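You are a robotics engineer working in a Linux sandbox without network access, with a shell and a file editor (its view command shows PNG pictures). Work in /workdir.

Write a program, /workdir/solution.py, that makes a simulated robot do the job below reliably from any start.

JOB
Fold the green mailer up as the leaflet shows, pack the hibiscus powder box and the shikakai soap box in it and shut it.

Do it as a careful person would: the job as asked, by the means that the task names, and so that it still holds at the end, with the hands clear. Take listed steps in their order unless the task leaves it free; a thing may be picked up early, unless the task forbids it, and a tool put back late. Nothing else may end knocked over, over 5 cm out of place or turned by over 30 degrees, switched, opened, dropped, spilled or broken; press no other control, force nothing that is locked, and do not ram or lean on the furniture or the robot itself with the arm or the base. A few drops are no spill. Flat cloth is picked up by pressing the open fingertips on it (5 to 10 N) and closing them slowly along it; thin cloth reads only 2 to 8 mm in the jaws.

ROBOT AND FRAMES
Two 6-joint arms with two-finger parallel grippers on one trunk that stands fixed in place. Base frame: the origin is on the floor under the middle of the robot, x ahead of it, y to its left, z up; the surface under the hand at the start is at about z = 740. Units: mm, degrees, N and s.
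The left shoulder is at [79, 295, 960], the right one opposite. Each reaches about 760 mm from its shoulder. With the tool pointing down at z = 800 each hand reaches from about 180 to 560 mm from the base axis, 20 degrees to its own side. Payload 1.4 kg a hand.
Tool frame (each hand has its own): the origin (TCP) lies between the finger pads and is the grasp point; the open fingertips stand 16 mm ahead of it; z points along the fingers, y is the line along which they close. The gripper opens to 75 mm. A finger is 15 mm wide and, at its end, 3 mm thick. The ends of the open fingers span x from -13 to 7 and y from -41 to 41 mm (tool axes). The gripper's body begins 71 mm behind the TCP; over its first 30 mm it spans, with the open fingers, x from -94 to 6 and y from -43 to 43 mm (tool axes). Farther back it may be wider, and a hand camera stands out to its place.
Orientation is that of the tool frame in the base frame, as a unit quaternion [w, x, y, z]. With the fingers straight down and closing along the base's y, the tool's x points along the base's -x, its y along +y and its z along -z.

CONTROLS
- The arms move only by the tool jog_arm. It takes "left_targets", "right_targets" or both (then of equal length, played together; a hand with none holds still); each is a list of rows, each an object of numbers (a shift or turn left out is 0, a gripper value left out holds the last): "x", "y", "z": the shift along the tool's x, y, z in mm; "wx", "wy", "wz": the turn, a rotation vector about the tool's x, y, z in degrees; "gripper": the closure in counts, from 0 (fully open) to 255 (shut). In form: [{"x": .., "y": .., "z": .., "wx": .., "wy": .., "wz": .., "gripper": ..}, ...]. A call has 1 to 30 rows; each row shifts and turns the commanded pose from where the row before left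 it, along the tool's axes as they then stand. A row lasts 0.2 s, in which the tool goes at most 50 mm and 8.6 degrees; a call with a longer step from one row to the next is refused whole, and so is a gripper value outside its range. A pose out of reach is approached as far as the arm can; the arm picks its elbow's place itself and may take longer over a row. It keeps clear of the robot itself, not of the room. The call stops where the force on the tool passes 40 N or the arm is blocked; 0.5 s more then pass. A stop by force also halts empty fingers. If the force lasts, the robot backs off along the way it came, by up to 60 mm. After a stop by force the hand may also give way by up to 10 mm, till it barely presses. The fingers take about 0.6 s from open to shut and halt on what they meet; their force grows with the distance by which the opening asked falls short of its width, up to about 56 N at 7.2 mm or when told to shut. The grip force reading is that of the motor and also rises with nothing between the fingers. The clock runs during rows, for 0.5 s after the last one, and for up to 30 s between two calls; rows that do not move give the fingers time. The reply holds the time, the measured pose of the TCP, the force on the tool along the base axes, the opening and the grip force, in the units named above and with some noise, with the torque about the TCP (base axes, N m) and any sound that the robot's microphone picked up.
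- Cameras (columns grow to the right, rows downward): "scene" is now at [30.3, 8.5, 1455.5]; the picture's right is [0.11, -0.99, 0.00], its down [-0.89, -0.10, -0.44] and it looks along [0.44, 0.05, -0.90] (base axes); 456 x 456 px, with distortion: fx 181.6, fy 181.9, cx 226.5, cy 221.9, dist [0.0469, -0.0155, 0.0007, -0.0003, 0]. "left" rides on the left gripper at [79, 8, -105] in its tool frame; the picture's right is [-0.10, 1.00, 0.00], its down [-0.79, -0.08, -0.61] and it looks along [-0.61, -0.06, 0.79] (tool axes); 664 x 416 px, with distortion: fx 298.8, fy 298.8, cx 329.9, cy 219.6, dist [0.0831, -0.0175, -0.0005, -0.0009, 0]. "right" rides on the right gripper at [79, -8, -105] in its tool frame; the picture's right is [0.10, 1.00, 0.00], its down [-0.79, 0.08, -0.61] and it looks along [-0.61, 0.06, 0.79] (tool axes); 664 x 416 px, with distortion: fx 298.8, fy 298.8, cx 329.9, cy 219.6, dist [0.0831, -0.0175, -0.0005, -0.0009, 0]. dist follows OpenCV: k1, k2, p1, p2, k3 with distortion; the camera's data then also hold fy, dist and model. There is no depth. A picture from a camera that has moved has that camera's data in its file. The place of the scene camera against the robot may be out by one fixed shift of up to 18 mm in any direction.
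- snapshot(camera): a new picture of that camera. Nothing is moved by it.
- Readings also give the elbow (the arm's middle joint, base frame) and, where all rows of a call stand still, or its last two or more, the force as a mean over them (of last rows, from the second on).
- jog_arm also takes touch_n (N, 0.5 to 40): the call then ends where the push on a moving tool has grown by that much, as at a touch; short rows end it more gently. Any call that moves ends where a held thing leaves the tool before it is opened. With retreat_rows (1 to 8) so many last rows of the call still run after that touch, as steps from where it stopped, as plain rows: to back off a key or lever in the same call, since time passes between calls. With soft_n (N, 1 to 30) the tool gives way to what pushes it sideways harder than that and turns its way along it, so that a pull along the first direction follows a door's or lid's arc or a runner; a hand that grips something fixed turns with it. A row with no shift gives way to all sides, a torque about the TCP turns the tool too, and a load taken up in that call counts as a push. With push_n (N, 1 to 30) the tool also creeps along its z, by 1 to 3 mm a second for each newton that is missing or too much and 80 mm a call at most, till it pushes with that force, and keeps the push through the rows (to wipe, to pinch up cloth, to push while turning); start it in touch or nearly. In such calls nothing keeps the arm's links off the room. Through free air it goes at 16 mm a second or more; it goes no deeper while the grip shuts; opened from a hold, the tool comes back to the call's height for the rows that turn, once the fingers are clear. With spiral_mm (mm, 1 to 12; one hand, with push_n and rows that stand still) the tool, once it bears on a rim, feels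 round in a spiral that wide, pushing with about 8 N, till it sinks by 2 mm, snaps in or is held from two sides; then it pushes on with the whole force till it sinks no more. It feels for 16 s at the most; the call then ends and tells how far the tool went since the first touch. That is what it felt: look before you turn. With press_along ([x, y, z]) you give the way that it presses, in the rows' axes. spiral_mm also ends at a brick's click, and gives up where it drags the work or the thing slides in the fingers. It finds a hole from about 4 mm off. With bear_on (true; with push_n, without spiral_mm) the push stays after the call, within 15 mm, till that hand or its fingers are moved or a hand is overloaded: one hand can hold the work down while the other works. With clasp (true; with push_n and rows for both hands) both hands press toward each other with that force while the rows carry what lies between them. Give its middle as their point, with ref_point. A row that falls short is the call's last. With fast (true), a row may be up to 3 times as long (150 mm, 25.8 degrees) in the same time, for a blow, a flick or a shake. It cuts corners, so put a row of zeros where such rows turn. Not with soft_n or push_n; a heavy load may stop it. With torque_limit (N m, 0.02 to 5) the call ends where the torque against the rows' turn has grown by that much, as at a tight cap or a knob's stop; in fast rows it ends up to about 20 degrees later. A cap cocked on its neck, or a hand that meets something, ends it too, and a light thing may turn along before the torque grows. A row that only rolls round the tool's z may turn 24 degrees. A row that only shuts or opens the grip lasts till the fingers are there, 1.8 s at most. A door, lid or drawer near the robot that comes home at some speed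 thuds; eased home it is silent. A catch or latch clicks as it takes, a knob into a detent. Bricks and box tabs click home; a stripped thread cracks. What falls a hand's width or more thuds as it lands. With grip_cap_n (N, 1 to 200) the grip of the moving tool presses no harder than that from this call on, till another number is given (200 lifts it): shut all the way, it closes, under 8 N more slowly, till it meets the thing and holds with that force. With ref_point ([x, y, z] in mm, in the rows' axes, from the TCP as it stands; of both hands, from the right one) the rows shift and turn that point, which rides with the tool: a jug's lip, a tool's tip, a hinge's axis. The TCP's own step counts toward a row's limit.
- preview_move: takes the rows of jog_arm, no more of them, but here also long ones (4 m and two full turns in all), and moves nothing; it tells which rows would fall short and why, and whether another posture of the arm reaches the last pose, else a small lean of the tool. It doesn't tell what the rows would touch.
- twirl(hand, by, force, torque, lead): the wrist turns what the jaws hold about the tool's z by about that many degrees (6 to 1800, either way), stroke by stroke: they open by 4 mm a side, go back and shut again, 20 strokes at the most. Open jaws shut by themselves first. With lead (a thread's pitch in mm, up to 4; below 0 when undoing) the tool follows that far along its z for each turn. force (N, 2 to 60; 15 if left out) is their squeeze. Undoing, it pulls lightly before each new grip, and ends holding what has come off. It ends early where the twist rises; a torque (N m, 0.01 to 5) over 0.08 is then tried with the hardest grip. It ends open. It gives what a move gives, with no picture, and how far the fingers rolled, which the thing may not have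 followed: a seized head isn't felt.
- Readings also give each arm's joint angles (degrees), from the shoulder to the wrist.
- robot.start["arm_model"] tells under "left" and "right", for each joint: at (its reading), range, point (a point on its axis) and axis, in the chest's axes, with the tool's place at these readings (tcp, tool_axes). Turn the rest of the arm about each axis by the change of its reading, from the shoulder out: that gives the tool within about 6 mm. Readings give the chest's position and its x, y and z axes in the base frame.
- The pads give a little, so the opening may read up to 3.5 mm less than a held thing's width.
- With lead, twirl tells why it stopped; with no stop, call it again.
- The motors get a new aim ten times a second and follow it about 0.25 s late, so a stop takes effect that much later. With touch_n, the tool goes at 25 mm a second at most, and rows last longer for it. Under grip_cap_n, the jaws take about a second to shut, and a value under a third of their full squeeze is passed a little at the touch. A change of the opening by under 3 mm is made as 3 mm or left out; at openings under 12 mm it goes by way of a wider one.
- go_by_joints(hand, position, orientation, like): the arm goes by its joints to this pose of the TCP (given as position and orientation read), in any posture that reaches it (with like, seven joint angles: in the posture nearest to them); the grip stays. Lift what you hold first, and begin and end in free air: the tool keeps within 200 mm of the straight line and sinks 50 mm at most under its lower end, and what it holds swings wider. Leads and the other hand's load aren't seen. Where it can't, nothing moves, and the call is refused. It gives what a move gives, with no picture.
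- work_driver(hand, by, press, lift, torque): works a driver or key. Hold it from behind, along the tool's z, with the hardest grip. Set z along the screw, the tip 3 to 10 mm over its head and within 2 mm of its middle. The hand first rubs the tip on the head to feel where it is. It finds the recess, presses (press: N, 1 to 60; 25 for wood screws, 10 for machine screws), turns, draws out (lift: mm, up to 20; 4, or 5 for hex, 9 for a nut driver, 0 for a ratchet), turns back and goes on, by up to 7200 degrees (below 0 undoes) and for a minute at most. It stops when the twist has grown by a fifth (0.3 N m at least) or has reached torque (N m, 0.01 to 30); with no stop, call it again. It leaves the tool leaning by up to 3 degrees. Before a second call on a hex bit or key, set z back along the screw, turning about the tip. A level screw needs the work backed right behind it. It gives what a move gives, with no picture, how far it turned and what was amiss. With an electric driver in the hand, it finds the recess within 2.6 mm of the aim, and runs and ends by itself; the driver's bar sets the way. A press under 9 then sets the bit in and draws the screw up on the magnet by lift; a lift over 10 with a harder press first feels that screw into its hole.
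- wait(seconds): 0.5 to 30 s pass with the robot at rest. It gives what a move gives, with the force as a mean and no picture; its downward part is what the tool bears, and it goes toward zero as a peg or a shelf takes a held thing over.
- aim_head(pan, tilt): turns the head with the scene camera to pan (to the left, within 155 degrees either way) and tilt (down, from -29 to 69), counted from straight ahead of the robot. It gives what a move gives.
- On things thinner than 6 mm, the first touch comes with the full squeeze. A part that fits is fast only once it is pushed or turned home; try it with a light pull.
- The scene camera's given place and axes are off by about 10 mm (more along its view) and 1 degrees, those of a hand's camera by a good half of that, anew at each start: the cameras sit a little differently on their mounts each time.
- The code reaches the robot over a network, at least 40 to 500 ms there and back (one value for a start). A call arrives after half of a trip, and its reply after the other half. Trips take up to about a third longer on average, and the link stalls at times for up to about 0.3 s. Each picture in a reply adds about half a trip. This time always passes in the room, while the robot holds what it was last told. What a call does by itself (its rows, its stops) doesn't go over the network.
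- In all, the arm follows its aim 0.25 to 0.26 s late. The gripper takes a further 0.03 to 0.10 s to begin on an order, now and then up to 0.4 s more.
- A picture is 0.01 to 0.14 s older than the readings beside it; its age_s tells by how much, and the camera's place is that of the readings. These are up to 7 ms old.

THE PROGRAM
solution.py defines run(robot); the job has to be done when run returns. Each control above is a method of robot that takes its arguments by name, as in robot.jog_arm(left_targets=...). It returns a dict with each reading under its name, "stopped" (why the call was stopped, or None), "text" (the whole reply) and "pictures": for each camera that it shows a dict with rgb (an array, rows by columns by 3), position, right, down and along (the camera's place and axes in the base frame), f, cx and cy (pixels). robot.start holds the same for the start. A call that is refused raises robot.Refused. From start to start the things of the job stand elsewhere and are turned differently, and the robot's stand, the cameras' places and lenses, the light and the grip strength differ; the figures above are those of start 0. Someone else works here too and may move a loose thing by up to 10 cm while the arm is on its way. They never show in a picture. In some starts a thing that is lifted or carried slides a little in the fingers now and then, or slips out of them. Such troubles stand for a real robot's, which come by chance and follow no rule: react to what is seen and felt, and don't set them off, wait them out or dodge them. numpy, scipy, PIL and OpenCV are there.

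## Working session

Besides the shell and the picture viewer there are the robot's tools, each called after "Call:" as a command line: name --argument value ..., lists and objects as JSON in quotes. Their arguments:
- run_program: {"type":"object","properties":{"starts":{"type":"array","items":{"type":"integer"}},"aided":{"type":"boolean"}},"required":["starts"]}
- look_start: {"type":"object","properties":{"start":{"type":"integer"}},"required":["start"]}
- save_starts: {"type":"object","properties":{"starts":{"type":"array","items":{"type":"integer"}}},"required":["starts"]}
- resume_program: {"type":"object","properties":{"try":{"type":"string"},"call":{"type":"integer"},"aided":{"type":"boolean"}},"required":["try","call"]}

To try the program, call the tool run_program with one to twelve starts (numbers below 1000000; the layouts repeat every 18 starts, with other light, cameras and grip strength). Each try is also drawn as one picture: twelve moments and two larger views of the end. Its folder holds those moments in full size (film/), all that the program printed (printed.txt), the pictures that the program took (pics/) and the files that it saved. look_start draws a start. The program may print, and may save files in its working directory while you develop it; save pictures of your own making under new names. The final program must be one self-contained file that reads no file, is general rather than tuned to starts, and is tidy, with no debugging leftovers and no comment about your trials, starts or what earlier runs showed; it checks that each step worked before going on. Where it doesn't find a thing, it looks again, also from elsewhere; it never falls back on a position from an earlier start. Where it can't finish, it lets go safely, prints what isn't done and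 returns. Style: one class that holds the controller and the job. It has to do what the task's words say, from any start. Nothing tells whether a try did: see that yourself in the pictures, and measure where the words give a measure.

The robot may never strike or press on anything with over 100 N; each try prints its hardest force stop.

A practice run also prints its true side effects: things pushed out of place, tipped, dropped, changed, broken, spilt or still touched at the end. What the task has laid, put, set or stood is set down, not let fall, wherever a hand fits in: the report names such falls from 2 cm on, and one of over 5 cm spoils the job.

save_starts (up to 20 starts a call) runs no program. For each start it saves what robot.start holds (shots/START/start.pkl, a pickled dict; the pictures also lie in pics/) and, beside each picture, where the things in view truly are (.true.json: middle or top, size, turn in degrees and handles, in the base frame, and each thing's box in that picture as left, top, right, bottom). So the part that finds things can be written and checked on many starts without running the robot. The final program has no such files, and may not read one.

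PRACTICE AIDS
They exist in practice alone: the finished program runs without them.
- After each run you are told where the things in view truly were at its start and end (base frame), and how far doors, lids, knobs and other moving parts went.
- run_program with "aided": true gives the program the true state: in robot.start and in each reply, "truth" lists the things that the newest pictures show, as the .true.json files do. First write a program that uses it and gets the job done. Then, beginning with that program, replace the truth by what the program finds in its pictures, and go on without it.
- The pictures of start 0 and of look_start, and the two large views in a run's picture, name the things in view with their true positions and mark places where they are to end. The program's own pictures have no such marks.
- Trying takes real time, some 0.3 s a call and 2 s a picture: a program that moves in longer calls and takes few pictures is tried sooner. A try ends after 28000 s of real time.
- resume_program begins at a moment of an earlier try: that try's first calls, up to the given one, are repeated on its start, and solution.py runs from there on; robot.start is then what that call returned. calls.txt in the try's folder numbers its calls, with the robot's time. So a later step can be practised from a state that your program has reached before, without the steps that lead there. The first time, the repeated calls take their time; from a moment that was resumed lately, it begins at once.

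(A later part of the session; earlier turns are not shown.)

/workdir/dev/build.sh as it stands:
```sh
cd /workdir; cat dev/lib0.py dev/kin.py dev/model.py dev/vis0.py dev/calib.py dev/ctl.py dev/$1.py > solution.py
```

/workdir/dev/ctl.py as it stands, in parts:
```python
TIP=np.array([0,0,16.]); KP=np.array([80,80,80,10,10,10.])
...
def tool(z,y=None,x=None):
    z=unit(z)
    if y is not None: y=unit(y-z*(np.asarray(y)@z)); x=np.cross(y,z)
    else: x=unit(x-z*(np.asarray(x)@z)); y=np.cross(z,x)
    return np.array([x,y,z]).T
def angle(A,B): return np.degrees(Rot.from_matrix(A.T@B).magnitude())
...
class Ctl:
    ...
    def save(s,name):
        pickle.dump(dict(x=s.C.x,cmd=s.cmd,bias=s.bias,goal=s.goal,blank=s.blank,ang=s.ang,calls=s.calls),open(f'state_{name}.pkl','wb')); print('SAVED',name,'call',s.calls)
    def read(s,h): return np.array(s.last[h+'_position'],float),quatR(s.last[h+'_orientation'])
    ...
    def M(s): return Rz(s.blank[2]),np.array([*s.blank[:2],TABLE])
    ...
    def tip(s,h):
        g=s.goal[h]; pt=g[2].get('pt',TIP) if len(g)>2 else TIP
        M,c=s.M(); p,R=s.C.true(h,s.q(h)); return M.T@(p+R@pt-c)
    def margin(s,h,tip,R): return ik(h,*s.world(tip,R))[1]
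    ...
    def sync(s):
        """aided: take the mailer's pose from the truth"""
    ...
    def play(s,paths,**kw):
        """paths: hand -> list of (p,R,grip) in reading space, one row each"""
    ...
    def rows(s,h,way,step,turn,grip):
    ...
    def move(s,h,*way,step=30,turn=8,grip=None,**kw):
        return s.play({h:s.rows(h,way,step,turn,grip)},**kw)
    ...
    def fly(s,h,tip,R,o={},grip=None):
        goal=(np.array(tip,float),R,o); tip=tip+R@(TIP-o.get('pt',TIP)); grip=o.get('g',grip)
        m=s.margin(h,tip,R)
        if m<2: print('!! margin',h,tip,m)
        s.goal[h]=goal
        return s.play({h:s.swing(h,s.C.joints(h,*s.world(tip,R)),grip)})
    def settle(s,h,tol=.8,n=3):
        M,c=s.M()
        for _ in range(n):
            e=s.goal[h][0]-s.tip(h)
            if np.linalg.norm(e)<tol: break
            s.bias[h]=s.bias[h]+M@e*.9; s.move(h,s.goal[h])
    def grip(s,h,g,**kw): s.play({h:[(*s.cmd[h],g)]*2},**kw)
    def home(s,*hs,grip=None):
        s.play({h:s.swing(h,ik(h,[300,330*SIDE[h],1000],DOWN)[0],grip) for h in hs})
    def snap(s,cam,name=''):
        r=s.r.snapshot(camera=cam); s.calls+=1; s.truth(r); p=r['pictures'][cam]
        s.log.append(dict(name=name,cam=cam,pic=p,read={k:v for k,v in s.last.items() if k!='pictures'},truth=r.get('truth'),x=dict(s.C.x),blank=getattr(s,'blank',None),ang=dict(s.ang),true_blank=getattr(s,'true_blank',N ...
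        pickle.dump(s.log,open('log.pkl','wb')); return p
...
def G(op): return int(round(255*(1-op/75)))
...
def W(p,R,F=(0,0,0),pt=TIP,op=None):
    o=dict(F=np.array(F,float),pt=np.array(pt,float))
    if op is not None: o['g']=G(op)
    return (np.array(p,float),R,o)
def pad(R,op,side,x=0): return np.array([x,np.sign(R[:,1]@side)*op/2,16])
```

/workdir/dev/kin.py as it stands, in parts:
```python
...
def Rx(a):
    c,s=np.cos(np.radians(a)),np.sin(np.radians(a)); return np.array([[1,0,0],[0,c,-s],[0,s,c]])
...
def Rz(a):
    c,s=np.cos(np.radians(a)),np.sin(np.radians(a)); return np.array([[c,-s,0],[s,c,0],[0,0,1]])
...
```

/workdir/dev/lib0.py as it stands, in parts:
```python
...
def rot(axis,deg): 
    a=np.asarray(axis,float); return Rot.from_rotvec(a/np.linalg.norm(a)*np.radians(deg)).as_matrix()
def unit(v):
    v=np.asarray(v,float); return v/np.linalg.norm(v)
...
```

View /workdir/start0/pics/000_scene.png

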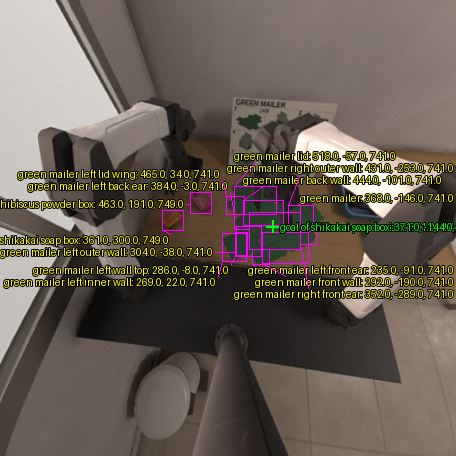

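```bash
cd /workdir/dev; cat > e18.py <<'E'
def run(robot):
    s=Ctl(robot,('006_start13','cal')); h='right'
    def say(tag,h,*N): print(f'{tag:8s}',s.tip(h),'op',s.last[h+'_opening'],' '.join(f'{s.ang[n]:.1f}' for n in N),s.true_blank)
    s.snap('scene'); s.sync()
    R=tool(-Z,y=X); R=R if s.margin(h,[0,0,0],R)>s.margin(h,[0,0,0],tool(-Z,y=-X)) else tool(-Z,y=-X)
    s.fly(h,*W([0,0,40],R,op=70)); s.move(h,W([0,0,12],R)); s.settle(h); s.move(h,W([0,0,-5],R),W([0,0,2,],R,[0,0,-10]),step=8); say('press',h)
    s.move(h,W([40,0,2],R,[0,0,-10]),step=10); say('shift',h)
    s.move(h,W([40,0,2],Rz(-35)@R,[0,0,-10]),turn=4); say('turn',h)
    s.move(h,W([40,0,40],Rz(-35)@R)); say('up',h); s.sync()
    # one-handed edge lift of the front wall
    for cap,x0 in ((3,30),(6,30)):
        D=tool(-Z,x=X); pin=pad(D,72,Y); hinge=np.array([x0,-56.5,1.35])
        def P(a,z=0,f=0,op=None):
            R=Rx(-a)@Rx(2.2)@D; return W([x0,-52,2.7+z],R,[0,0,-f],pin,op)
        s.fly(h,*P(0,40,op=72)); s.move(h,P(0,10)); s.settle(h); s.move(h,P(0,-7),step=6); s.move(h,W([x0,-52,2.7],Rx(3)@D,[0,0,-10],pin)); say('down',h,'front')
        s.grip(h,G(60),grip_cap_n=cap); say('shut',h,'front')
        for a in (10,20,30,40):
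            s.move(h,P(a,0,8),turn=4); say(f'{a}',h,'front')
        s.snap(h); s.grip(h,0); s.move(h,P(40,40)); say('rel',h,'front'); s.sync()
E
sh build.sh e18
```

```text
(no output)
```

Call:
resume_program --try "006_start13" --call 35 --aided true

```text
start 13: the program ran to its end; ended at 112 s after 38 calls; force stops 1, the hardest at 40 N; side effects: none; picture: runs/024_start13/film.png
truly, at the start (base frame, mm): green mailer middle [409.0, -35.0, 741.0], turned -80.0 degrees; hibiscus powder box middle [502.0, 205.0, 749.0], turned 17.0 degrees; green mailer inside top [413.0, -35.0, 743.0], turned -80.0 degrees; shikakai soap box middle [372.0, 252.0, 749.0], turned -177.0 degrees; green mailer left inner wall middle [376.0, 156.0, 741.0], turned to 0.0 degrees (shut 90.0, open 0.0); green mailer left wall top middle [382.0, 122.0, 741.0], turned to 0.0 degrees (shut 90.0, open 0.0); green mailer left outer wall middle [388.0, 88.0, 741.0], turned to -0.0 degrees (shut 90.0, open 0.0); green mailer left front ear middle [304.0, 63.0, 741.0], turned to -0.0 degrees (shut 90.0, open 0.0); folded uniform shorts middle [378.0, -617.0, 763.0], turned -90.0 degrees; green mailer left back ear middle [475.0, 93.0, 741.0], turned to 0.0 degrees (shut 90.0, open 0.0); folded uniform shorts middle [366.0, -627.0, 747.0], turned -91.0 degrees; green mailer right inner wall middle [442.0, -227.0, 741.0], turned to 0.0 degrees (shut 90.0, open 0.0); green mailer left lid wing middle [563.0, 98.0, 741.0], turned to 0.0 degrees (shut 90.0, open 0.0); green mailer front wall middle [323.0, -50.0, 741.0], turned to 0.0 degrees (shut 90.0, open 0.0); green mailer right front ear middle [343.0, -163.0, 741.0], turned to -0.0 degrees (shut 90.0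, open 0.0); green mailer right wall top middle [436.0, -193.0, 741.0], turned to 0.0 degrees (shut 90.0, open 0.0)
truly, at the end (base frame, mm): green mailer middle [436.0, -38.0, 741.0], turned -80.0 degrees; hibiscus powder box middle [502.0, 205.0, 749.0], turned 17.0 degrees; green mailer inside top [440.0, -37.0, 743.0], turned -80.0 degrees; shikakai soap box middle [372.0, 252.0, 749.0], turned -177.0 degrees; green mailer front wall middle [350.0, -53.0, 742.0], turned to 0.8 degrees (shut 90.0, open 0.0); green mailer right front ear middle [371.0, -166.0, 742.0], turned to 0.6 degrees (shut 90.0, open 0.0); green mailer right outer wall middle [458.0, -161.0, 742.0], turned to 0.4 degrees (shut 90.0, open 0.0); green mailer left front ear middle [331.0, 61.0, 742.0], turned to 0.4 degrees (shut 90.0, open 0.0); green mailer right wall top middle [464.0, -195.0, 742.0], turned to 0.1 degrees (shut 90.0, open 0.0); green mailer back wall middle [523.0, -22.0, 742.0], turned to 0.0 degrees (shut 90.0, open 0.0); green mailer left outer wall middle [415.0, 85.0, 742.0], turned to 0.2 degrees (shut 90.0, open 0.0); green mailer right inner wall middle [470.0, -229.0, 742.0], turned to 0.1 degrees (shut 90.0, open 0.0); green mailer right back ear middle [542.0, -136.0, 742.0], turned to 0.5 degrees (shut 90.0, open 0.0); green mailer left wall top middle [409.0, 120.0, 742.0], turned to -0.1 degrees (shut 90.0, open 0.0); green mailer left back ear middle [502.0, 91.0, 742.0], turned to 0.1 degrees (shut 90.0, open 0.0); green mailer left inner wall middle [403.0, 154.0, 742.0], turned to -0.1 degrees (shut 90.0, open 0.0)
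truly, parts that move: green mailer left inner wall turns from 90 (shut) to 0 (open) degrees: 0 at the start, -0.1 to 0 on the way, -0.1 at the end; green mailer left wall top turns from 90 (shut) to 0 (open) degrees: 0 at the start, -0.1 to 0 on the way, -0.1 at the end; green mailer left outer wall turns from 90 (shut) to 0 (open) degrees: -0 at the start, -0 to 0.2 on the way, 0.2 at the end; green mailer left front ear turns from 90 (shut) to 0 (open) degrees: -0 at the start, -0 to 0.4 on the way, 0.4 at the end; green mailer left back ear turns from 90 (shut) to 0 (open) degrees: 0 at the start, 0 to 0.1 on the way, 0.1 at the end; green mailer right inner wall turns from 90 (shut) to 0 (open) degrees: 0 at the start, 0 to 0.1 on the way, 0.1 at the end; green mailer left lid wing turns from 90 (shut) to 0 (open) degrees: 0 at the start, 0 to 0 on the way, 0 at the end; green mailer front wall turns from 90 (shut) to 0 (open) degrees: 0 at the start, 0 to 1 on the way, 0.8 at the end
press    [-0.1  2.   1.1] op 69.9  (409.0, -35.0, 741.0, -80.0, 0)
shift    [20.   4.4  2.7] op 69.5  (413.0, -50.0, 741.0, -79.0, 0)
turn     [31.8 21.1  3.5] op 69.7  (413.0, -51.0, 741.0, -79.0, 0)
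up       [39.6 -0.7 37.9] op 69.9  (412.0, -52.0, 742.0, -79.0, 0)
down     [ 28.7 -54.1   1.4] op 69.5 0.1 (411.0, -52.0, 742.0, -79.0, 0)
shut     [ 29.2 -55.    1.2] op 63.4 0.1 (410.0, -52.0, 742.0, -79.0, 0)
10       [ 30.7 -52.8   0.6] op 59.8 0.3 (409.0, -52.0, 742.0, -79.0, 0)
20       [ 30.9 -53.1  -0.1] op 59.6 0.3 (409.0, -52.0, 742.0, -79.0, 0)
30       [ 30.7 -52.9  -0.6] op 59.4 0.3 (409.0, -52.0, 742.0, -79.0, 0)
!! margin right [ 30.  -80.4  24.8] -4.804114700226421
40       [ 29.5 -48.6  -1.6] op 58.8 0.3 (413.0, -51.0, 741.0, -80.0, 0)
!! margin right [ 30.  -80.4  64.8] -10.332660184798456
   >> right hand out of reach, approached as far as the arm can: row 2 (row 2: joint 4 at its end (1 is at the shoulder); short by 23.0 mm and 2.0 degrees)
rel      [ 25.5 -44.7   4.2] op 74.8 0.8 (422.0, -46.0, 742.0, -80.0, 0)
down     [ 27.5 -52.5   1.3] op 71.8 0.8 (421.0, -46.0, 741.0, -80.0, 0)
shut     [ 27.9 -53.1   1.2] op 66.1 1.0 (421.0, -46.0, 741.0, -80.0, 0)
10       [ 28.9 -51.3   1.1] op 59.2 0.1 (419.0, -47.0, 742.0, -80.0, 0)
20       [ 29.2 -50.9   0.2] op 59.0 0.1 (419.0, -47.0, 742.0, -80.0, 0)
30       [ 29.3 -50.6  -0.2] op 59.0 0.1 (419.0, -47.0, 742.0, -80.0, 0)
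!! margin right [ 30.  -80.4  24.8] -9.118799970286972
40       [ 24.  -36.9  -1.2] op 58.4 0.3 (430.0, -40.0, 741.0, -80.0, 0)
   >> stopped in row 1 (right hand): the force on the tool passed its limit at 40 N (the readings are from after the stop); the commanded pose is now the measured one
!! margin right [ 30.  -80.4  64.8] -14.762036263018572
   >> right hand out of reach, approached as far as the arm can: row 1 (row 1: joint 4 at its end (1 is at the shoulder); short by 22.0 mm and 3.0 degrees)
rel      [ 21.8 -35.2   4. ] op 65.9 0.8 (436.0, -38.0, 741.0, -80.0, 0)
```

```bash
cd /workdir/dev; cat > e18.py <<'E'
def run(robot):
    s=Ctl(robot,('006_start13','cal')); h='right'
    def say(tag,h,*N): print(f'{tag:8s}',s.tip(h),'op',s.last[h+'_opening'],s.last[h+'_gripper_force'],' '.join(f'{s.ang[n]:.1f}' for n in N),s.true_blank)
    s.snap('scene'); s.sync()
    for cap,x0,f in ((3,30,8),(6,30,8),(10,30,8)):
        D=tool(-Z,x=X); pin=np.array([0,35,16])*[1,np.sign(D[1,1]),1]
        def P(a,z=0,f=0,op=None):
            R=Rx(-a)@Rx(2.2)@D; return W([x0,-50.5,2.7+z],R,[0,0,-f],pin,op)
        s.fly(h,*P(0,40,op=75)); s.move(h,P(0,10)); s.settle(h); s.move(h,P(0,-7),step=6); s.move(h,W([x0,-50.5,2.7],Rx(3)@D,[0,0,-f],pin)); say('down',h,'front')
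        s.play({h:[(*s.cmd[h],G(55))]*6},grip_cap_n=cap); say('shut',h,'front')
        if cap==3: s.snap(h)
        for a in (8,16,24):
            s.move(h,P(a,0,f),turn=4); say(f'{a}',h,'front')
        s.snap(h); s.grip(h,0,grip_cap_n=200); s.move(h,P(10,30)); say('rel',h,'front'); s.sync()
E
sh build.sh e18
```

```text
(no output)
```

Call:
resume_program --try "006_start13" --call 35 --aided true

```text
start 13: the program ran to its end; ended at 116 s after 43 calls; force stops 0; side effects: none; picture: runs/025_start13/film.png
truly, at the start (base frame, mm): green mailer middle [409.0, -35.0, 741.0], turned -80.0 degrees; hibiscus powder box middle [502.0, 205.0, 749.0], turned 17.0 degrees; green mailer inside top [413.0, -35.0, 743.0], turned -80.0 degrees; shikakai soap box middle [372.0, 252.0, 749.0], turned -177.0 degrees; green mailer left inner wall middle [376.0, 156.0, 741.0], turned to 0.0 degrees (shut 90.0, open 0.0); green mailer left wall top middle [382.0, 122.0, 741.0], turned to 0.0 degrees (shut 90.0, open 0.0); green mailer left outer wall middle [388.0, 88.0, 741.0], turned to -0.0 degrees (shut 90.0, open 0.0); green mailer left front ear middle [304.0, 63.0, 741.0], turned to -0.0 degrees (shut 90.0, open 0.0); folded uniform shorts middle [378.0, -617.0, 763.0], turned -90.0 degrees; green mailer left back ear middle [475.0, 93.0, 741.0], turned to 0.0 degrees (shut 90.0, open 0.0); folded uniform shorts middle [366.0, -627.0, 747.0], turned -91.0 degrees; green mailer right inner wall middle [442.0, -227.0, 741.0], turned to 0.0 degrees (shut 90.0, open 0.0); green mailer left lid wing middle [563.0, 98.0, 741.0], turned to 0.0 degrees (shut 90.0, open 0.0); green mailer front wall middle [323.0, -50.0, 741.0], turned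 to 0.0 degrees (shut 90.0, open 0.0); green mailer right front ear middle [343.0, -163.0, 741.0], turned to -0.0 degrees (shut 90.0, open 0.0); green mailer right wall top middle [436.0, -193.0, 741.0], turned to 0.0 degrees (shut 90.0, open 0.0)
truly, at the end (base frame, mm): green mailer middle [405.0, -37.0, 742.0], turned -80.0 degrees; hibiscus powder box middle [502.0, 205.0, 749.0], turned 17.0 degrees; green mailer inside top [408.0, -36.0, 743.0], turned -80.0 degrees; shikakai soap box middle [372.0, 252.0, 749.0], turned -177.0 degrees; green mailer front wall middle [318.0, -52.0, 745.0], turned to 6.1 degrees (shut 90.0, open 0.0); green mailer right front ear middle [339.0, -165.0, 745.0], turned to 0.0 degrees (shut 90.0, open 0.0); green mailer right outer wall middle [426.0, -160.0, 742.0], turned to 0.2 degrees (shut 90.0, open 0.0); green mailer left front ear middle [300.0, 61.0, 745.0], turned to 0.0 degrees (shut 90.0, open 0.0); green mailer right wall top middle [432.0, -195.0, 742.0], turned to -0.0 degrees (shut 90.0, open 0.0); green mailer back wall middle [491.0, -22.0, 742.0], turned to -0.0 degrees (shut 90.0, open 0.0); green mailer left outer wall middle [383.0, 86.0, 742.0], turned to 0.0 degrees (shut 90.0, open 0.0); green mailer right inner wall middle [438.0, -228.0, 742.0], turned to 0.0 degrees (shut 90.0, open 0.0); green mailer right back ear middle [510.0, -135.0, 742.0], turned to 0.0 degrees (shut 90.0, open 0.0); green mailer left wall top middle [377.0, 120.0, 742.0], turned to 0.0 degrees (shut 90.0, open 0.0); green mailer left back ear middle [470.0, 91.0, 742.0], turned to 0.0 degrees (shut 90.0, open 0.0); green mailer left inner wall middle [371.0, 154.0, 742.0], turned to 0.0 degrees (shut 90.0, open 0.0)
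truly, parts that move: green mailer left inner wall turns from 90 (shut) to 0 (open) degrees: 0 at the start, 0 to 0 on the way, 0 at the end; green mailer left wall top turns from 90 (shut) to 0 (open) degrees: 0 at the start, 0 to 0 on the way, 0 at the end; green mailer left outer wall turns from 90 (shut) to 0 (open) degrees: -0 at the start, -0 to 0.1 on the way, 0 at the end; green mailer left front ear turns from 90 (shut) to 0 (open) degrees: -0 at the start, -0 to -0 on the way, 0 at the end; green mailer left back ear turns from 90 (shut) to 0 (open) degrees: 0 at the start, 0 to 0 on the way, 0 at the end; green mailer right inner wall turns from 90 (shut) to 0 (open) degrees: 0 at the start, 0 to 0 on the way, 0 at the end; green mailer left lid wing turns from 90 (shut) to 0 (open) degrees: 0 at the start, 0 to 0 on the way, 0 at the end; green mailer front wall turns from 90 (shut) to 0 (open) degrees: 0 at the start, 0 to 24.8 on the way, 6.1 at the end
down     [ 27.4 -51.    1.3] op 74.8 0.1 0.0 (409.0, -35.0, 742.0, -80.0, 0)
shut     [ 27.8 -53.4   1.1] op 63.8 4.6 0.2 (409.0, -35.0, 742.0, -80.0, 0)
8        [ 29.5 -53.    1.4] op 63.6 3.6 8.0 (409.0, -35.0, 741.0, -80.0, 0)
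16       [ 28.8 -50.2   0.3] op 53.5 0.1 0.1 (407.0, -36.0, 742.0, -80.0, 0)
24       [ 29.  -50.6  -0.7] op 53.5 0.0 0.1 (407.0, -36.0, 742.0, -80.0, 0)
rel      [ 29.  -51.1  32.3] op 74.5 0.1 0.1 (408.0, -36.0, 742.0, -80.0, 0)
down     [ 28.8 -52.    0.8] op 74.5 0.0 0.1 (408.0, -36.0, 741.0, -80.0, 0)
shut     [ 29.  -52.2   0.9] op 67.6 6.2 0.0 (407.0, -36.0, 741.0, -80.0, 0)
8        [ 30.8 -52.4   1. ] op 67.4 5.5 8.2 (407.0, -36.0, 741.0, -80.0, 0)
16       [ 29.7 -49.5  -0.3] op 54.0 0.0 0.3 (404.0, -36.0, 742.0, -80.0, 0)
24       [ 30.7 -48.9  -1.2] op 53.8 0.0 0.3 (404.0, -36.0, 742.0, -80.0, 0)
rel      [ 31.2 -51.9  26.8] op 74.8 0.1 0.3 (404.0, -37.0, 742.0, -80.0, 0)
down     [ 29.2 -52.9   1.5] op 74.5 0.0 0.3 (404.0, -37.0, 742.0, -80.0, 0)
shut     [ 30.5 -55.9   1.4] op 58.4 7.1 1.0 (404.0, -37.0, 742.0, -80.0, 0)
8        [ 31.1 -55.9   1. ] op 58.4 6.4 8.5 (404.0, -37.0, 741.0, -80.0, 0)
16       [ 31.1 -55.2   0.9] op 58.4 6.7 16.6 (404.0, -37.0, 741.0, -80.0, 0)
24       [ 31.1 -55.    0.4] op 58.4 6.3 24.8 (404.0, -37.0, 741.0, -80.0, 0)
rel      [ 32.7 -52.   29.6] op 75.0 0.0 6.1 (405.0, -37.0, 742.0, -80.0, 0)
```

```bash
cd /workdir/dev; cat > e18.py <<'E'
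def run(robot):
    s=Ctl(robot,('006_start13','cal'))
    s.snap('scene'); s.sync()
    def lift(h,N,at,out,L,xt,cap,f,t0,angs,gap=3):
        D=tool(-Z,x=xt); pin=np.array([0,37.5*np.sign(-D[:,1]@out),16]); ax=np.cross(out,Z); at=np.array([*at,2.7]); p=at+out*(L+gap-75)
        def P(a,z=0,f=0,op=None): return W(p+Z*z,rot(ax,a)@D,[0,0,-f],pin,op)
        def st(): return f"[{s.ang[N]:.1f} op{s.last[h+'_opening']:.1f} g{s.last[h+'_gripper_force']:.0f} y{(s.tip(h)-at)@out:.1f} z{s.tip(h)[2]:.1f}]"
        s.fly(h,*P(-2,40,op=75)); s.move(h,P(-2,10)); s.settle(h); s.move(h,P(-2,-7),P(-t0,0,f),step=6); o=[st()]
        s.play({h:[(*s.cmd[h],G(45))]*5},grip_cap_n=cap); o.append(st())
        for a in angs:
            s.move(h,P(a,0,f),turn=4); o.append(st())
            if s.last[h+'_opening']<52: break
        s.grip(h,0,grip_cap_n=200); s.move(h,P(a,6),P(0,50)); print(N,cap,f,t0,*o,s.ang[N]); s.sync()
    for cap,f,t0 in ((10,8,3),(6,8,6),(10,12,6),(16,12,6)): lift('right','front',(30,-56.5),-Y,63,X,cap,f,t0,(7,14))
    for cap,f,t0 in ((10,8,3),(10,12,6),(16,12,6)):
        lift('right','back',(103,56.5),Y,60.5,X,cap,f,t0,(7,14,28,45))
        if s.ang['back']>4: break
    s.snap('right')
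E
sh build.sh e18
```

```text
(no output)
```

Call:
resume_program --try "006_start13" --call 35 --aided true

```text
start 13: the program ran to its end; ended at 168 s after 67 calls; force stops 0; side effects: none; picture: runs/026_start13/film.png
truly, at the start (base frame, mm): green mailer middle [409.0, -35.0, 741.0], turned -80.0 degrees; hibiscus powder box middle [502.0, 205.0, 749.0], turned 17.0 degrees; green mailer inside top [413.0, -35.0, 743.0], turned -80.0 degrees; shikakai soap box middle [372.0, 252.0, 749.0], turned -177.0 degrees; green mailer left inner wall middle [376.0, 156.0, 741.0], turned to 0.0 degrees (shut 90.0, open 0.0); green mailer left wall top middle [382.0, 122.0, 741.0], turned to 0.0 degrees (shut 90.0, open 0.0); green mailer left outer wall middle [388.0, 88.0, 741.0], turned to -0.0 degrees (shut 90.0, open 0.0); green mailer left front ear middle [304.0, 63.0, 741.0], turned to -0.0 degrees (shut 90.0, open 0.0); folded uniform shorts middle [378.0, -617.0, 763.0], turned -90.0 degrees; green mailer left back ear middle [475.0, 93.0, 741.0], turned to 0.0 degrees (shut 90.0, open 0.0); folded uniform shorts middle [366.0, -627.0, 747.0], turned -91.0 degrees; green mailer right inner wall middle [442.0, -227.0, 741.0], turned to 0.0 degrees (shut 90.0, open 0.0); green mailer left lid wing middle [563.0, 98.0, 741.0], turned to 0.0 degrees (shut 90.0, open 0.0); green mailer front wall middle [323.0, -50.0, 741.0], turned to 0.0 degrees (shut 90.0, open 0.0); green mailer right front ear middle [343.0, -163.0, 741.0], turned to -0.0 degrees (shut 90.0, open 0.0); green mailer right wall top middle [436.0, -193.0, 741.0], turned to 0.0 degrees (shut 90.0, open 0.0)
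truly, at the end (base frame, mm): green mailer middle [394.0, -36.0, 742.0], turned -83.0 degrees; hibiscus powder box middle [502.0, 205.0, 749.0], turned 17.0 degrees; green mailer inside top [398.0, -36.0, 743.0], turned -83.0 degrees; shikakai soap box middle [372.0, 252.0, 749.0], turned -177.0 degrees; green mailer right back ear middle [494.0, -140.0, 742.0], turned to 0.2 degrees (shut 90.0, open 0.0); green mailer right lid wing middle [581.0, -120.0, 742.0], turned to 0.1 degrees (shut 90.0, open 0.0); green mailer right outer wall middle [409.0, -160.0, 742.0], turned to 0.0 degrees (shut 90.0, open 0.0); green mailer back wall middle [482.0, -26.0, 741.0], turned to 0.0 degrees (shut 90.0, open 0.0); green mailer right wall top middle [414.0, -195.0, 742.0], turned to 0.0 degrees (shut 90.0, open 0.0); green mailer right inner wall middle [418.0, -229.0, 742.0], turned to -0.0 degrees (shut 90.0, open 0.0); green mailer lid middle [567.0, -15.0, 742.0], turned to 0.0 degrees (shut 90.0, open 0.0); green mailer right front ear middle [322.0, -161.0, 743.0], turned to 0.2 degrees (shut 90.0, open 0.0); green mailer tuck flap middle [649.0, -5.0, 742.0], turned to 0.0 degrees (shut 90.0, open 0.0); green mailer front wall middle [307.0, -47.0, 743.0], turned to 2.2 degrees (shut 90.0, open 0.0); green mailer left back ear middle [466.0, 88.0, 742.0], turned to 0.1 degrees (shut 90.0, open 0.0); green mailer left lid wing middle [555.0, 89.0, 742.0], turned to 0.0 degrees (shut 90.0, open 0.0)
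truly, parts that move: green mailer left inner wall turns from 90 (shut) to 0 (open) degrees: 0 at the start, 0 to 0 on the way, -0 at the end; green mailer left wall top turns from 90 (shut) to 0 (open) degrees: 0 at the start, 0 to 0 on the way, -0 at the end; green mailer left outer wall turns from 90 (shut) to 0 (open) degrees: -0 at the start, -0 to 0.1 on the way, 0.1 at the end; green mailer left front ear turns from 90 (shut) to 0 (open) degrees: -0 at the start, -0 to 0.2 on the way, 0.2 at the end; green mailer left back ear turns from 90 (shut) to 0 (open) degrees: 0 at the start, 0 to 0.1 on the way, 0.1 at the end; green mailer right inner wall turns from 90 (shut) to 0 (open) degrees: 0 at the start, 0 to 0 on the way, -0 at the end; green mailer left lid wing turns from 90 (shut) to 0 (open) degrees: 0 at the start, 0 to 0 on the way, 0 at the end; green mailer front wall turns from 90 (shut) to 0 (open) degrees: 0 at the start, 0 to 18 on the way, 2.2 at the end
front 10 8 3 [0.0 op74.5 g0 y-7.5 z1.9] [0.8 op57.8 g7 y-4.0 z1.6] [9.3 op57.5 g6 y-4.1 z1.1] [15.9 op57.5 g6 y-4.8 z0.7] 0.1
front 6 8 6 [0.1 op74.3 g0 y-7.4 z4.7] [0.2 op48.3 g9 y3.0 z2.0] [11.2 op48.3 g10 y2.4 z1.5] 0.1
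front 10 12 6 [0.1 op74.5 g0 y-6.4 z3.5] [0.1 op48.1 g7 y3.5 z1.5] [11.2 op48.1 g7 y2.6 z1.3] 0.1
front 16 12 6 [0.1 op74.5 g0 y-7.5 z2.9] [0.1 op53.3 g12 y0.5 z1.2] [11.5 op53.3 g11 y0.0 z0.4] [18.0 op53.3 g11 y-0.6 z0.3] 1.8
back 10 8 3 [-0.0 op74.8 g0 y-9.7 z1.4] [0.1 op45.4 g2 y-4.1 z1.6] [0.1 op44.5 g0 y-4.4 z0.1] 0.0
back 10 12 6 [0.0 op74.1 g0 y-10.0 z3.5] [0.1 op47.7 g8 y0.8 z0.7] [0.1 op46.0 g0 y-1.0 z-1.2] 0.0
back 16 12 6 [0.0 op74.5 g0 y-10.6 z4.4] [0.1 op46.2 g8 y1.5 z0.7] [0.0 op44.3 g0 y-0.5 z-1.1] 0.0
```

```bash
cd /workdir/dev; cat > e19.py <<'E'
def run(robot):
    s=Ctl(robot,('006_start13','cal')); h='right'
    s.snap('scene'); s.sync()
    def turn(at,y,op,f,a,d=(0,0)):
        R=max((tool(-Z,y=np.array(y)*k) for k in (1,-1)),key=lambda R:min(s.margin(h,[*at,0],R),s.margin(h,[*at,0],Rz(a)@R))); b0=s.blank.copy()
        s.fly(h,*W([*at,40],R,op=op)); s.move(h,W([*at,12],R)); s.settle(h); s.move(h,W([*at,-5],R),W([*at,2],R,[0,0,-f]),step=8); p0=s.tip(h); R0=s.read(h)[1]
        s.move(h,W([at[0]+d[0],at[1]+d[1],2],Rz(a)@R,[0,0,-f]),turn=4,step=10); p1=s.tip(h); r=angle(R0,s.read(h)[1]); F=s.last[h+'_wrist_force']; T=s.last[h+'_torque']
        s.move(h,W(p1+Z*30,Rz(a)@R)); s.snap('scene'); M,c=s.M(); s.sync(); M2,c2=s.M()
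        print(at,op,f,a,'tip moved',p1-p0,'turned %.0f'%r,F,T,'| blank',M.T@(c2+M2@[*at,0]-c)-[*at,0],s.blank[2]-b0[2])
    turn((194,0),Y,75,6,-20); turn((194,0),Y,75,12,20); turn((116,88),(1,-1,0),52,8,-20); turn((116,-88),(1,1,0),52,8,20);turn((160,0),Y,75,8,-20)
    turn((0,0),Y,75,4,0,(0,-50)); turn((194,0),Y,75,5,0,(0,-40))
E
sh build.sh e19
```

```text
(no output)
```

Call:
resume_program --try "006_start13" --call 35 --aided true

```text
start 13: the program ran to its end; ended at 131 s after 55 calls; force stops 0; side effects: none; picture: runs/027_start13/film.png
truly, at the start (base frame, mm): green mailer middle [409.0, -35.0, 741.0], turned -80.0 degrees; hibiscus powder box middle [502.0, 205.0, 749.0], turned 17.0 degrees; green mailer inside top [413.0, -35.0, 743.0], turned -80.0 degrees; shikakai soap box middle [372.0, 252.0, 749.0], turned -177.0 degrees; green mailer left inner wall middle [376.0, 156.0, 741.0], turned to 0.0 degrees (shut 90.0, open 0.0); green mailer left wall top middle [382.0, 122.0, 741.0], turned to 0.0 degrees (shut 90.0, open 0.0); green mailer left outer wall middle [388.0, 88.0, 741.0], turned to -0.0 degrees (shut 90.0, open 0.0); green mailer left front ear middle [304.0, 63.0, 741.0], turned to -0.0 degrees (shut 90.0, open 0.0); folded uniform shorts middle [378.0, -617.0, 763.0], turned -90.0 degrees; green mailer left back ear middle [475.0, 93.0, 741.0], turned to 0.0 degrees (shut 90.0, open 0.0); folded uniform shorts middle [366.0, -627.0, 747.0], turned -91.0 degrees; green mailer right inner wall middle [442.0, -227.0, 741.0], turned to 0.0 degrees (shut 90.0, open 0.0); green mailer left lid wing middle [563.0, 98.0, 741.0], turned to 0.0 degrees (shut 90.0, open 0.0); green mailer front wall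 middle [323.0, -50.0, 741.0], turned to 0.0 degrees (shut 90.0, open 0.0); green mailer right front ear middle [343.0, -163.0, 741.0], turned to -0.0 degrees (shut 90.0, open 0.0); green mailer right wall top middle [436.0, -193.0, 741.0], turned to 0.0 degrees (shut 90.0, open 0.0)
truly, at the end (base frame, mm): green mailer middle [356.0, -41.0, 742.0], turned -76.0 degrees; hibiscus powder box middle [502.0, 205.0, 749.0], turned 17.0 degrees; green mailer inside top [360.0, -40.0, 743.0], turned -76.0 degrees; shikakai soap box middle [372.0, 252.0, 749.0], turned -177.0 degrees; green mailer right inner wall middle [403.0, -230.0, 742.0], turned to 0.1 degrees (shut 90.0, open 0.0); green mailer right wall top middle [395.0, -196.0, 742.0], turned to -0.0 degrees (shut 90.0, open 0.0); green mailer right outer wall middle [386.0, -163.0, 742.0], turned to -0.0 degrees (shut 90.0, open 0.0); green mailer right front ear middle [300.0, -174.0, 742.0], turned to 0.1 degrees (shut 90.0, open 0.0); green mailer right back ear middle [468.0, -132.0, 742.0], turned to 0.0 degrees (shut 90.0, open 0.0); green mailer right lid wing middle [551.0, -101.0, 742.0], turned to 0.1 degrees (shut 90.0, open 0.0); green mailer front wall middle [271.0, -63.0, 742.0], turned to 0.1 degrees (shut 90.0, open 0.0); green mailer back wall middle [441.0, -20.0, 742.0], turned to -0.0 degrees (shut 90.0, open 0.0); green mailer lid middle [525.0, 1.0, 742.0], turned to 0.0 degrees (shut 90.0, open 0.0); green mailer left inner wall middle [308.0, 147.0, 742.0], turned to 0.0 degrees (shut 90.0, open 0.0); green mailer left outer wall middle [325.0, 80.0, 742.0], turned to 0.0 degrees (shut 90.0, open 0.0); green mailer left front ear middle [244.0, 49.0, 742.0], turned to 0.1 degrees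 (shut 90.0, open 0.0)
truly, parts that move: green mailer left inner wall turns from 90 (shut) to 0 (open) degrees: 0 at the start, 0 to 0 on the way, 0 at the end; green mailer left wall top turns from 90 (shut) to 0 (open) degrees: 0 at the start, 0 to 0 on the way, 0 at the end; green mailer left outer wall turns from 90 (shut) to 0 (open) degrees: -0 at the start, -0 to -0 on the way, 0 at the end; green mailer left front ear turns from 90 (shut) to 0 (open) degrees: -0 at the start, -0 to 0.1 on the way, 0.1 at the end; green mailer left back ear turns from 90 (shut) to 0 (open) degrees: 0 at the start, 0 to 0 on the way, 0 at the end; green mailer right inner wall turns from 90 (shut) to 0 (open) degrees: 0 at the start, 0 to 0.2 on the way, 0.1 at the end; green mailer left lid wing turns from 90 (shut) to 0 (open) degrees: 0 at the start, 0 to 0 on the way, 0 at the end; green mailer front wall turns from 90 (shut) to 0 (open) degrees: 0 at the start, 0 to 0.1 on the way, 0.1 at the end
(194, 0) 75 6 -20 tip moved [ 3.7 -3.2  0.1] turned 19 [0.4, -0.4, 4.5] [-0.06, -0.09, 0.08] | blank [-1.9 -0.1  0. ] -0.69860287588358
(194, 0) 75 12 20 tip moved [-3.1 -1.6 -0.3] turned 18 [-3.9, 0.2, 13.9] [0.03, -0.09, -0.15] | blank [ 1.2 -0.5  0. ] 5.502029296839652
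(116, 88) 52 8 -20 tip moved [-4.7 -4.7  0.1] turned 19 [-4.6, -1.9, 8.7] [0.14, -0.21, 0.09] | blank [-0.2 -1.2  0. ] -0.828461561570947
(116, -88) 52 8 20 tip moved [ 1.   0.1 -0. ] turned 19 [0.6, -0.5, 7.4] [0.0, -0.09, -0.08] | blank [ 0.3 -0.4  0. ] 5.6334141496002985
(160, 0) 75 8 -20 tip moved [-0.7  0.8  0.4] turned 19 [-0.8, 0.1, 5.1] [0.0, 0.22, 0.06] | blank [-0.1 -0.5  0. ] -2.4762454102459515
(0, 0) 75 4 0 tip moved [ -3.4 -32.2   2.8] turned 3 [3.7, 2.3, 3.1] [-0.08, 0.12, 0.02] | blank [ -0.1 -21.7   0. ] 0.1210007363513057
(194, 0) 75 5 0 tip moved [  1.4 -20.7   3.1] turned 4 [5.4, 1.1, 4.1] [-0.09, 0.23, -0.02] | blank [  2.3 -19.6   0. ] -2.9726538962767677
```

```bash
cd /workdir/dev; cat > prim.py <<'E'
def best(s,h,cands):
    """cands: list of lists of way points; returns the one with the best joint margin"""
    return max(cands,key=lambda ws:min(s.margin(h,w[0]+w[1]@(TIP-w[2]['pt']),w[1]) for w in ws))
def pry(s,h,N,at,out,L,angs,xt,cap=8,f=10,keep=False):
    op=L-6; D=tool(-Z,x=xt); sg=np.sign(D[:,1]@out); ax=np.cross(out,Z); at=np.array([*at,0.]); po=np.array([0,sg*op/2,16])
    def O(d,z,t,F=(0,0,0),op=None): return W(at+out*(L+d)+Z*z,rot(ax,-t)@D,F,po,op)
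    def st(): return f"[{' '.join('%.0f'%s.ang[n] for n in N)} op{s.last[h+'_opening']:.1f} g{s.last[h+'_gripper_force']:.0f} y{(s.tip(h)-at)@out:.1f} z{s.tip(h)[2]:.1f}]"
    s.fly(h,*O(4,50,5,op=op)); s.move(h,O(4,9,5)); s.settle(h)
    s.move(h,O(4,-4,5),O(4,0,5,-4*Z),step=6); o=[st()]
    s.move(h,O(0,0,5,-4*Z-3*out),step=4); o.append(st())
    R=rot(ax,-2.5)@D; mid=at+out*(L-op/2)+Z*1.3
    s.move(h,W(mid,R,-12*Z-out)); o.append(st())
    s.play({h:[(*s.cmd[h],G(op-14))]*5},grip_cap_n=cap); o.append(st())
    hp=np.array([0,sg*(s.last[h+'_opening']/2-L),16-1.35]); ok=True
    for a in angs:
        s.move(h,W(at+Z*1.35,rot(ax,a)@D,-f*Z,hp),turn=4); o.append(st())
        if s.last[h+'_gripper_force']<2.5: ok=False; break
    if not keep:
        Ra=rot(ax,a); s.grip(h,G(op+12),grip_cap_n=200); s.move(h,W(at+Ra@(Z*8+out*3),Ra@D,(0,0,0),hp),W(at+Ra@(Z*25+out*8)+Z*20,Ra@D,(0,0,0),hp)); s.sync()
    print(N,*o,'rest',[s.ang[n] for n in N]); return ok
def slide(s,h,d,at=(0,0)):
    R=max((tool(-Z,y=X*k) for k in (1,-1)),key=lambda R:s.margin(h,[*at,0],R))
    s.fly(h,*W([*at,40],R,op=30)); s.move(h,W([*at,12],R)); s.settle(h); s.move(h,W([*at,-5],R),W([*at,2],R,[0,0,-5]),step=8)
    s.move(h,W([at[0]+d[0],at[1]+d[1],2],R,[*(4*unit(d)),-5]),step=10); p=s.tip(h); s.move(h,W(p+Z*5,R),W(p+Z*40,R)); s.snap('scene'); s.sync(); print('slid',s.blank)
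E
cat > build.sh <<'E'
cd /workdir; cat dev/lib0.py dev/kin.py dev/model.py dev/vis0.py dev/calib.py dev/ctl.py dev/prim.py dev/$1.py > solution.py
E
cat > e20.py <<'E'
def run(robot):
    s=Ctl(robot,('006_start13','cal')); h='right'
    s.snap('scene'); s.sync()
    slide(s,h,(0,-70)); s.home(h); s.snap('scene'); s.sync(); s.save('near')
    pry(s,h,['wingR','lid'],(82,186),X,54,(10,25,45,60),-Y); s.snap(h)
    pry(s,h,['innerR','topR','outerR'],(163.1,0),X,62.2,(10,25,45,60),-Y); s.snap(h)
    pry(s,h,['front'],(30,-56.5),-Y,63,(10,20,28),X); s.snap(h)
E
sh build.sh e20
```

```text
(no output)
```

Call:
resume_program --try "006_start13" --call 35 --aided true

```text
start 13: the program ran to its end; ended at 142 s after 53 calls; force stops 0; side effects: none; picture: runs/028_start13/film.png
truly, at the start (base frame, mm): green mailer middle [409.0, -35.0, 741.0], turned -80.0 degrees; hibiscus powder box middle [502.0, 205.0, 749.0], turned 17.0 degrees; green mailer inside top [413.0, -35.0, 743.0], turned -80.0 degrees; shikakai soap box middle [372.0, 252.0, 749.0], turned -177.0 degrees; green mailer left inner wall middle [376.0, 156.0, 741.0], turned to 0.0 degrees (shut 90.0, open 0.0); green mailer left wall top middle [382.0, 122.0, 741.0], turned to 0.0 degrees (shut 90.0, open 0.0); green mailer left outer wall middle [388.0, 88.0, 741.0], turned to -0.0 degrees (shut 90.0, open 0.0); green mailer left front ear middle [304.0, 63.0, 741.0], turned to -0.0 degrees (shut 90.0, open 0.0); folded uniform shorts middle [378.0, -617.0, 763.0], turned -90.0 degrees; green mailer left back ear middle [475.0, 93.0, 741.0], turned to 0.0 degrees (shut 90.0, open 0.0); folded uniform shorts middle [366.0, -627.0, 747.0], turned -91.0 degrees; green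 mailer right inner wall middle [442.0, -227.0, 741.0], turned to 0.0 degrees (shut 90.0, open 0.0); green mailer left lid wing middle [563.0, 98.0, 741.0], turned to 0.0 degrees (shut 90.0, open 0.0); green mailer front wall middle [323.0, -50.0, 741.0], turned to 0.0 degrees (shut 90.0, open 0.0); green mailer right front ear middle [343.0, -163.0, 741.0], turned to -0.0 degrees (shut 90.0, open 0.0); green mailer right wall top middle [436.0, -193.0, 741.0], turned to 0.0 degrees (shut 90.0, open 0.0)
truly, at the end (base frame, mm): green mailer middle [360.0, -44.0, 742.0], turned -80.0 degrees; hibiscus powder box middle [502.0, 205.0, 749.0], turned 17.0 degrees; green mailer inside top [363.0, -43.0, 743.0], turned -80.0 degrees; shikakai soap box middle [372.0, 252.0, 749.0], turned -177.0 degrees; green mailer front wall middle [273.0, -59.0, 745.0], turned to 6.7 degrees (shut 90.0, open 0.0); green mailer right front ear middle [294.0, -172.0, 745.0], turned to 0.0 degrees (shut 90.0, open 0.0); green mailer right outer wall middle [381.0, -167.0, 742.0], turned to 0.1 degrees (shut 90.0, open 0.0); green mailer left front ear middle [254.0, 54.0, 745.0], turned to 0.1 degrees (shut 90.0, open 0.0); green mailer right wall top middle [387.0, -201.0, 742.0], turned to -1.3 degrees (shut 90.0, open 0.0); green mailer back wall middle [446.0, -29.0, 742.0], turned to -0.1 degrees (shut 90.0, open 0.0); green mailer left outer wall middle [338.0, 79.0, 742.0], turned to 0.1 degrees (shut 90.0, open 0.0); green mailer right inner wall middle [393.0, -234.0, 749.0], turned to 15.4 degrees (shut 90.0, open 0.0); green mailer right back ear middle [465.0, -142.0, 742.0], turned to 0.1 degrees (shut 90.0, open 0.0); green mailer left wall top middle [332.0, 114.0,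 742.0], turned to 0.0 degrees (shut 90.0, open 0.0); green mailer left back ear middle [425.0, 84.0, 742.0], turned to 0.1 degrees (shut 90.0, open 0.0); green mailer left inner wall middle [326.0, 147.0, 742.0], turned to -0.0 degrees (shut 90.0, open 0.0)
truly, parts that move: green mailer left inner wall turns from 90 (shut) to 0 (open) degrees: 0 at the start, 0 to 0 on the way, -0 at the end; green mailer left wall top turns from 90 (shut) to 0 (open) degrees: 0 at the start, 0 to 0 on the way, 0 at the end; green mailer left outer wall turns from 90 (shut) to 0 (open) degrees: -0 at the start, -0 to 0.2 on the way, 0.1 at the end; green mailer left front ear turns from 90 (shut) to 0 (open) degrees: -0 at the start, -0 to 0.1 on the way, 0.1 at the end; green mailer left back ear turns from 90 (shut) to 0 (open) degrees: 0 at the start, 0 to 0.1 on the way, 0.1 at the end; green mailer right inner wall turns from 90 (shut) to 0 (open) degrees: 0 at the start, 0 to 41.9 on the way, 15.4 at the end; green mailer left lid wing turns from 90 (shut) to 0 (open) degrees: 0 at the start, 0 to 0 on the way, 0 at the end; green mailer front wall turns from 90 (shut) to 0 (open) degrees: 0 at the start, 0 to 29.1 on the way, 6.7 at the end
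slid [359.2 -44.  -79.4]
SAVED near call 46
!! margin right [116.1 186.   52.1] -22.300338247065838
!! margin right [116.1 186.   11.1] -19.833377991878763
!! margin right [116.1 186.   11.1] -19.833377991878763
   >> right hand out of reach, approached as far as the arm can: row 1 (row 1: the arm can't take that pose from this posture; short by 19.0 mm and 0.0 degrees)
!! margin right [116.1 186.   11.1] -19.833377991878763
   >> right hand out of reach, approached as far as the arm can: row 1 (row 1: the arm can't take that pose from this posture; short by 16.0 mm and 0.0 degrees)
!! margin right [116.1 186.   11.1] -19.833377991878763
   >> right hand out of reach, approached as far as the arm can: row 1 (row 1: the arm can't take that pose from this posture; short by 15.0 mm and 0.0 degrees)
!! margin right [116.1 186.   -1.9] -19.363002305852092
!! margin right [116.1 186.    2.1] -19.491608943016956
!! margin right [112.1 186.    2.1] -19.701506699773688
!! margin right [112.  186.    1.3] -20.37105382277639
!! margin right [117.8 186.    6.3] -24.63413710324585
!! margin right [119.4 186.   13.3] -24.739772509257648
!! margin right [121.4 186.   51. ] -26.711016619533723
['wingR', 'lid'] [0 0 op48.1 g0 y61.9 z-1.8] [0 0 op48.3 g1 y60.2 z-1.0] [0 0 op47.9 g0 y38.2 z-1.5] [0 0 op35.7 g0 y33.2 z-1.2] [0 0 op33.0 g0 y-0.3 z-0.6] rest [0.0, 0.0]
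['innerR', 'topR', 'outerR'] [0 0 0 op55.9 g0 y66.5 z-1.1] [0 0 0 op56.3 g2 y63.7 z-0.9] [0 -0 -0 op55.9 g0 y36.5 z-0.5] [1 -0 -0 op50.0 g10 y36.0 z-0.2] [11 1 -0 op50.0 g10 y-0.7 z2.1] [22 4 -0 op50.0 g10 y-1.8 z2.0] [42 4 -0 op50.0 g9 y-2.9 z0.5] [11 -3 -1 op41.6 g0 y-4.5 z-10.4] rest [15.4, -1.4, -0.0]
['front'] [0 op57.5 g0 y67.2 z-2.6] [0 op57.5 g1 y59.8 z-3.2] [1 op57.5 g1 y33.5 z-0.5] [1 op56.7 g6 y33.6 z-0.4] [13 op56.7 g6 y-0.8 z2.5] [22 op56.7 g5 y-2.9 z2.3] [29 op56.7 g5 y-3.1 z1.6] rest [6.7]
```

```bash
cd /workdir/dev; cat >> prim.py <<'E'
def fold_pinch(s,h,N,at,out,L,a0,a1,xt,r=None,f=3):
    """pinch a raised panel by its faces and turn it about its hinge"""
    r=L-18 if r is None else r; ax=np.cross(out,Z); at=np.array([*at,1.35]); D=tool(-Z,x=xt)
    def P(r,a,b,op=None,f=0): return W(at+rot(ax,a)@out*r,rot(ax,b-90)@D,-f*Z,(0,0,16),op)
    def st(): return f"[{' '.join('%.0f'%s.ang[n] for n in N)} op{s.last[h+'_opening']:.1f}]"
    w=P(L+10,a0-2,28,20); s.fly(h,w[0]+Z*60,*w[1:]); s.move(h,w); s.settle(h); o=[st()]
    s.move(h,P(r,a0+2,28),step=10); o.append(st())
    s.move(h,P(r,28,28,0),P(r,28,28,0),step=10,grip_cap_n=200); o.append(st())
    s.move(h,*[W(at,rot(ax,a-90)@D,-f*Z,(0,0,16+r)) for a in np.linspace(28,a1,int((a1-28)/8)+2)[1:]]); o.append(st()); print(N,*o)
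def carry(s,h,to):
    g=s.goal[h]; b0=s.blank.copy(); rows=[]; n=int(max(abs(to[2]-b0[2])/4,np.linalg.norm(to[:2]-b0[:2])/15))+1
    for k in range(n+1):
        s.blank=b0+(to-b0)*k/n; r=s.rows(h,[W(g[0]+Z*6,g[1],pt=g[2]['pt'])],1e3,1e3,None); rows+=r
    s.play({h:rows}); s.move(h,W(g[0],g[1],pt=g[2]['pt']))
E
cat > e21.py <<'E'
def run(robot):
    s=Ctl(robot,('028_start13','near')); h='right'; N=['innerR','topR','outerR']
    pry(s,h,N,(163.1,0),X,62.2,(10,25,42),-Y)
    fold_pinch(s,h,N,(162,0),X,63,s.ang['innerR']+s.ang['topR'],90,-Y); s.snap(h)
    carry(s,h,np.array([400,-60,-125.])); print(s.true_blank,s.blank)
    g=s.goal[h]; s.grip(h,G(60)); s.move(h,W(g[0]+Z*50,g[1],pt=g[2]['pt'])); s.home(h); s.snap('scene'); s.sync(); print(s.true_blank,s.blank,[s.ang[n] for n in N]); s.save('turned')
    pry(s,h,['wingR','lid'],(82,186),X,54,(10,25,42),-Y); s.snap(h); s.save('wing')
E
sh build.sh e21
```

```text
(no output)
```

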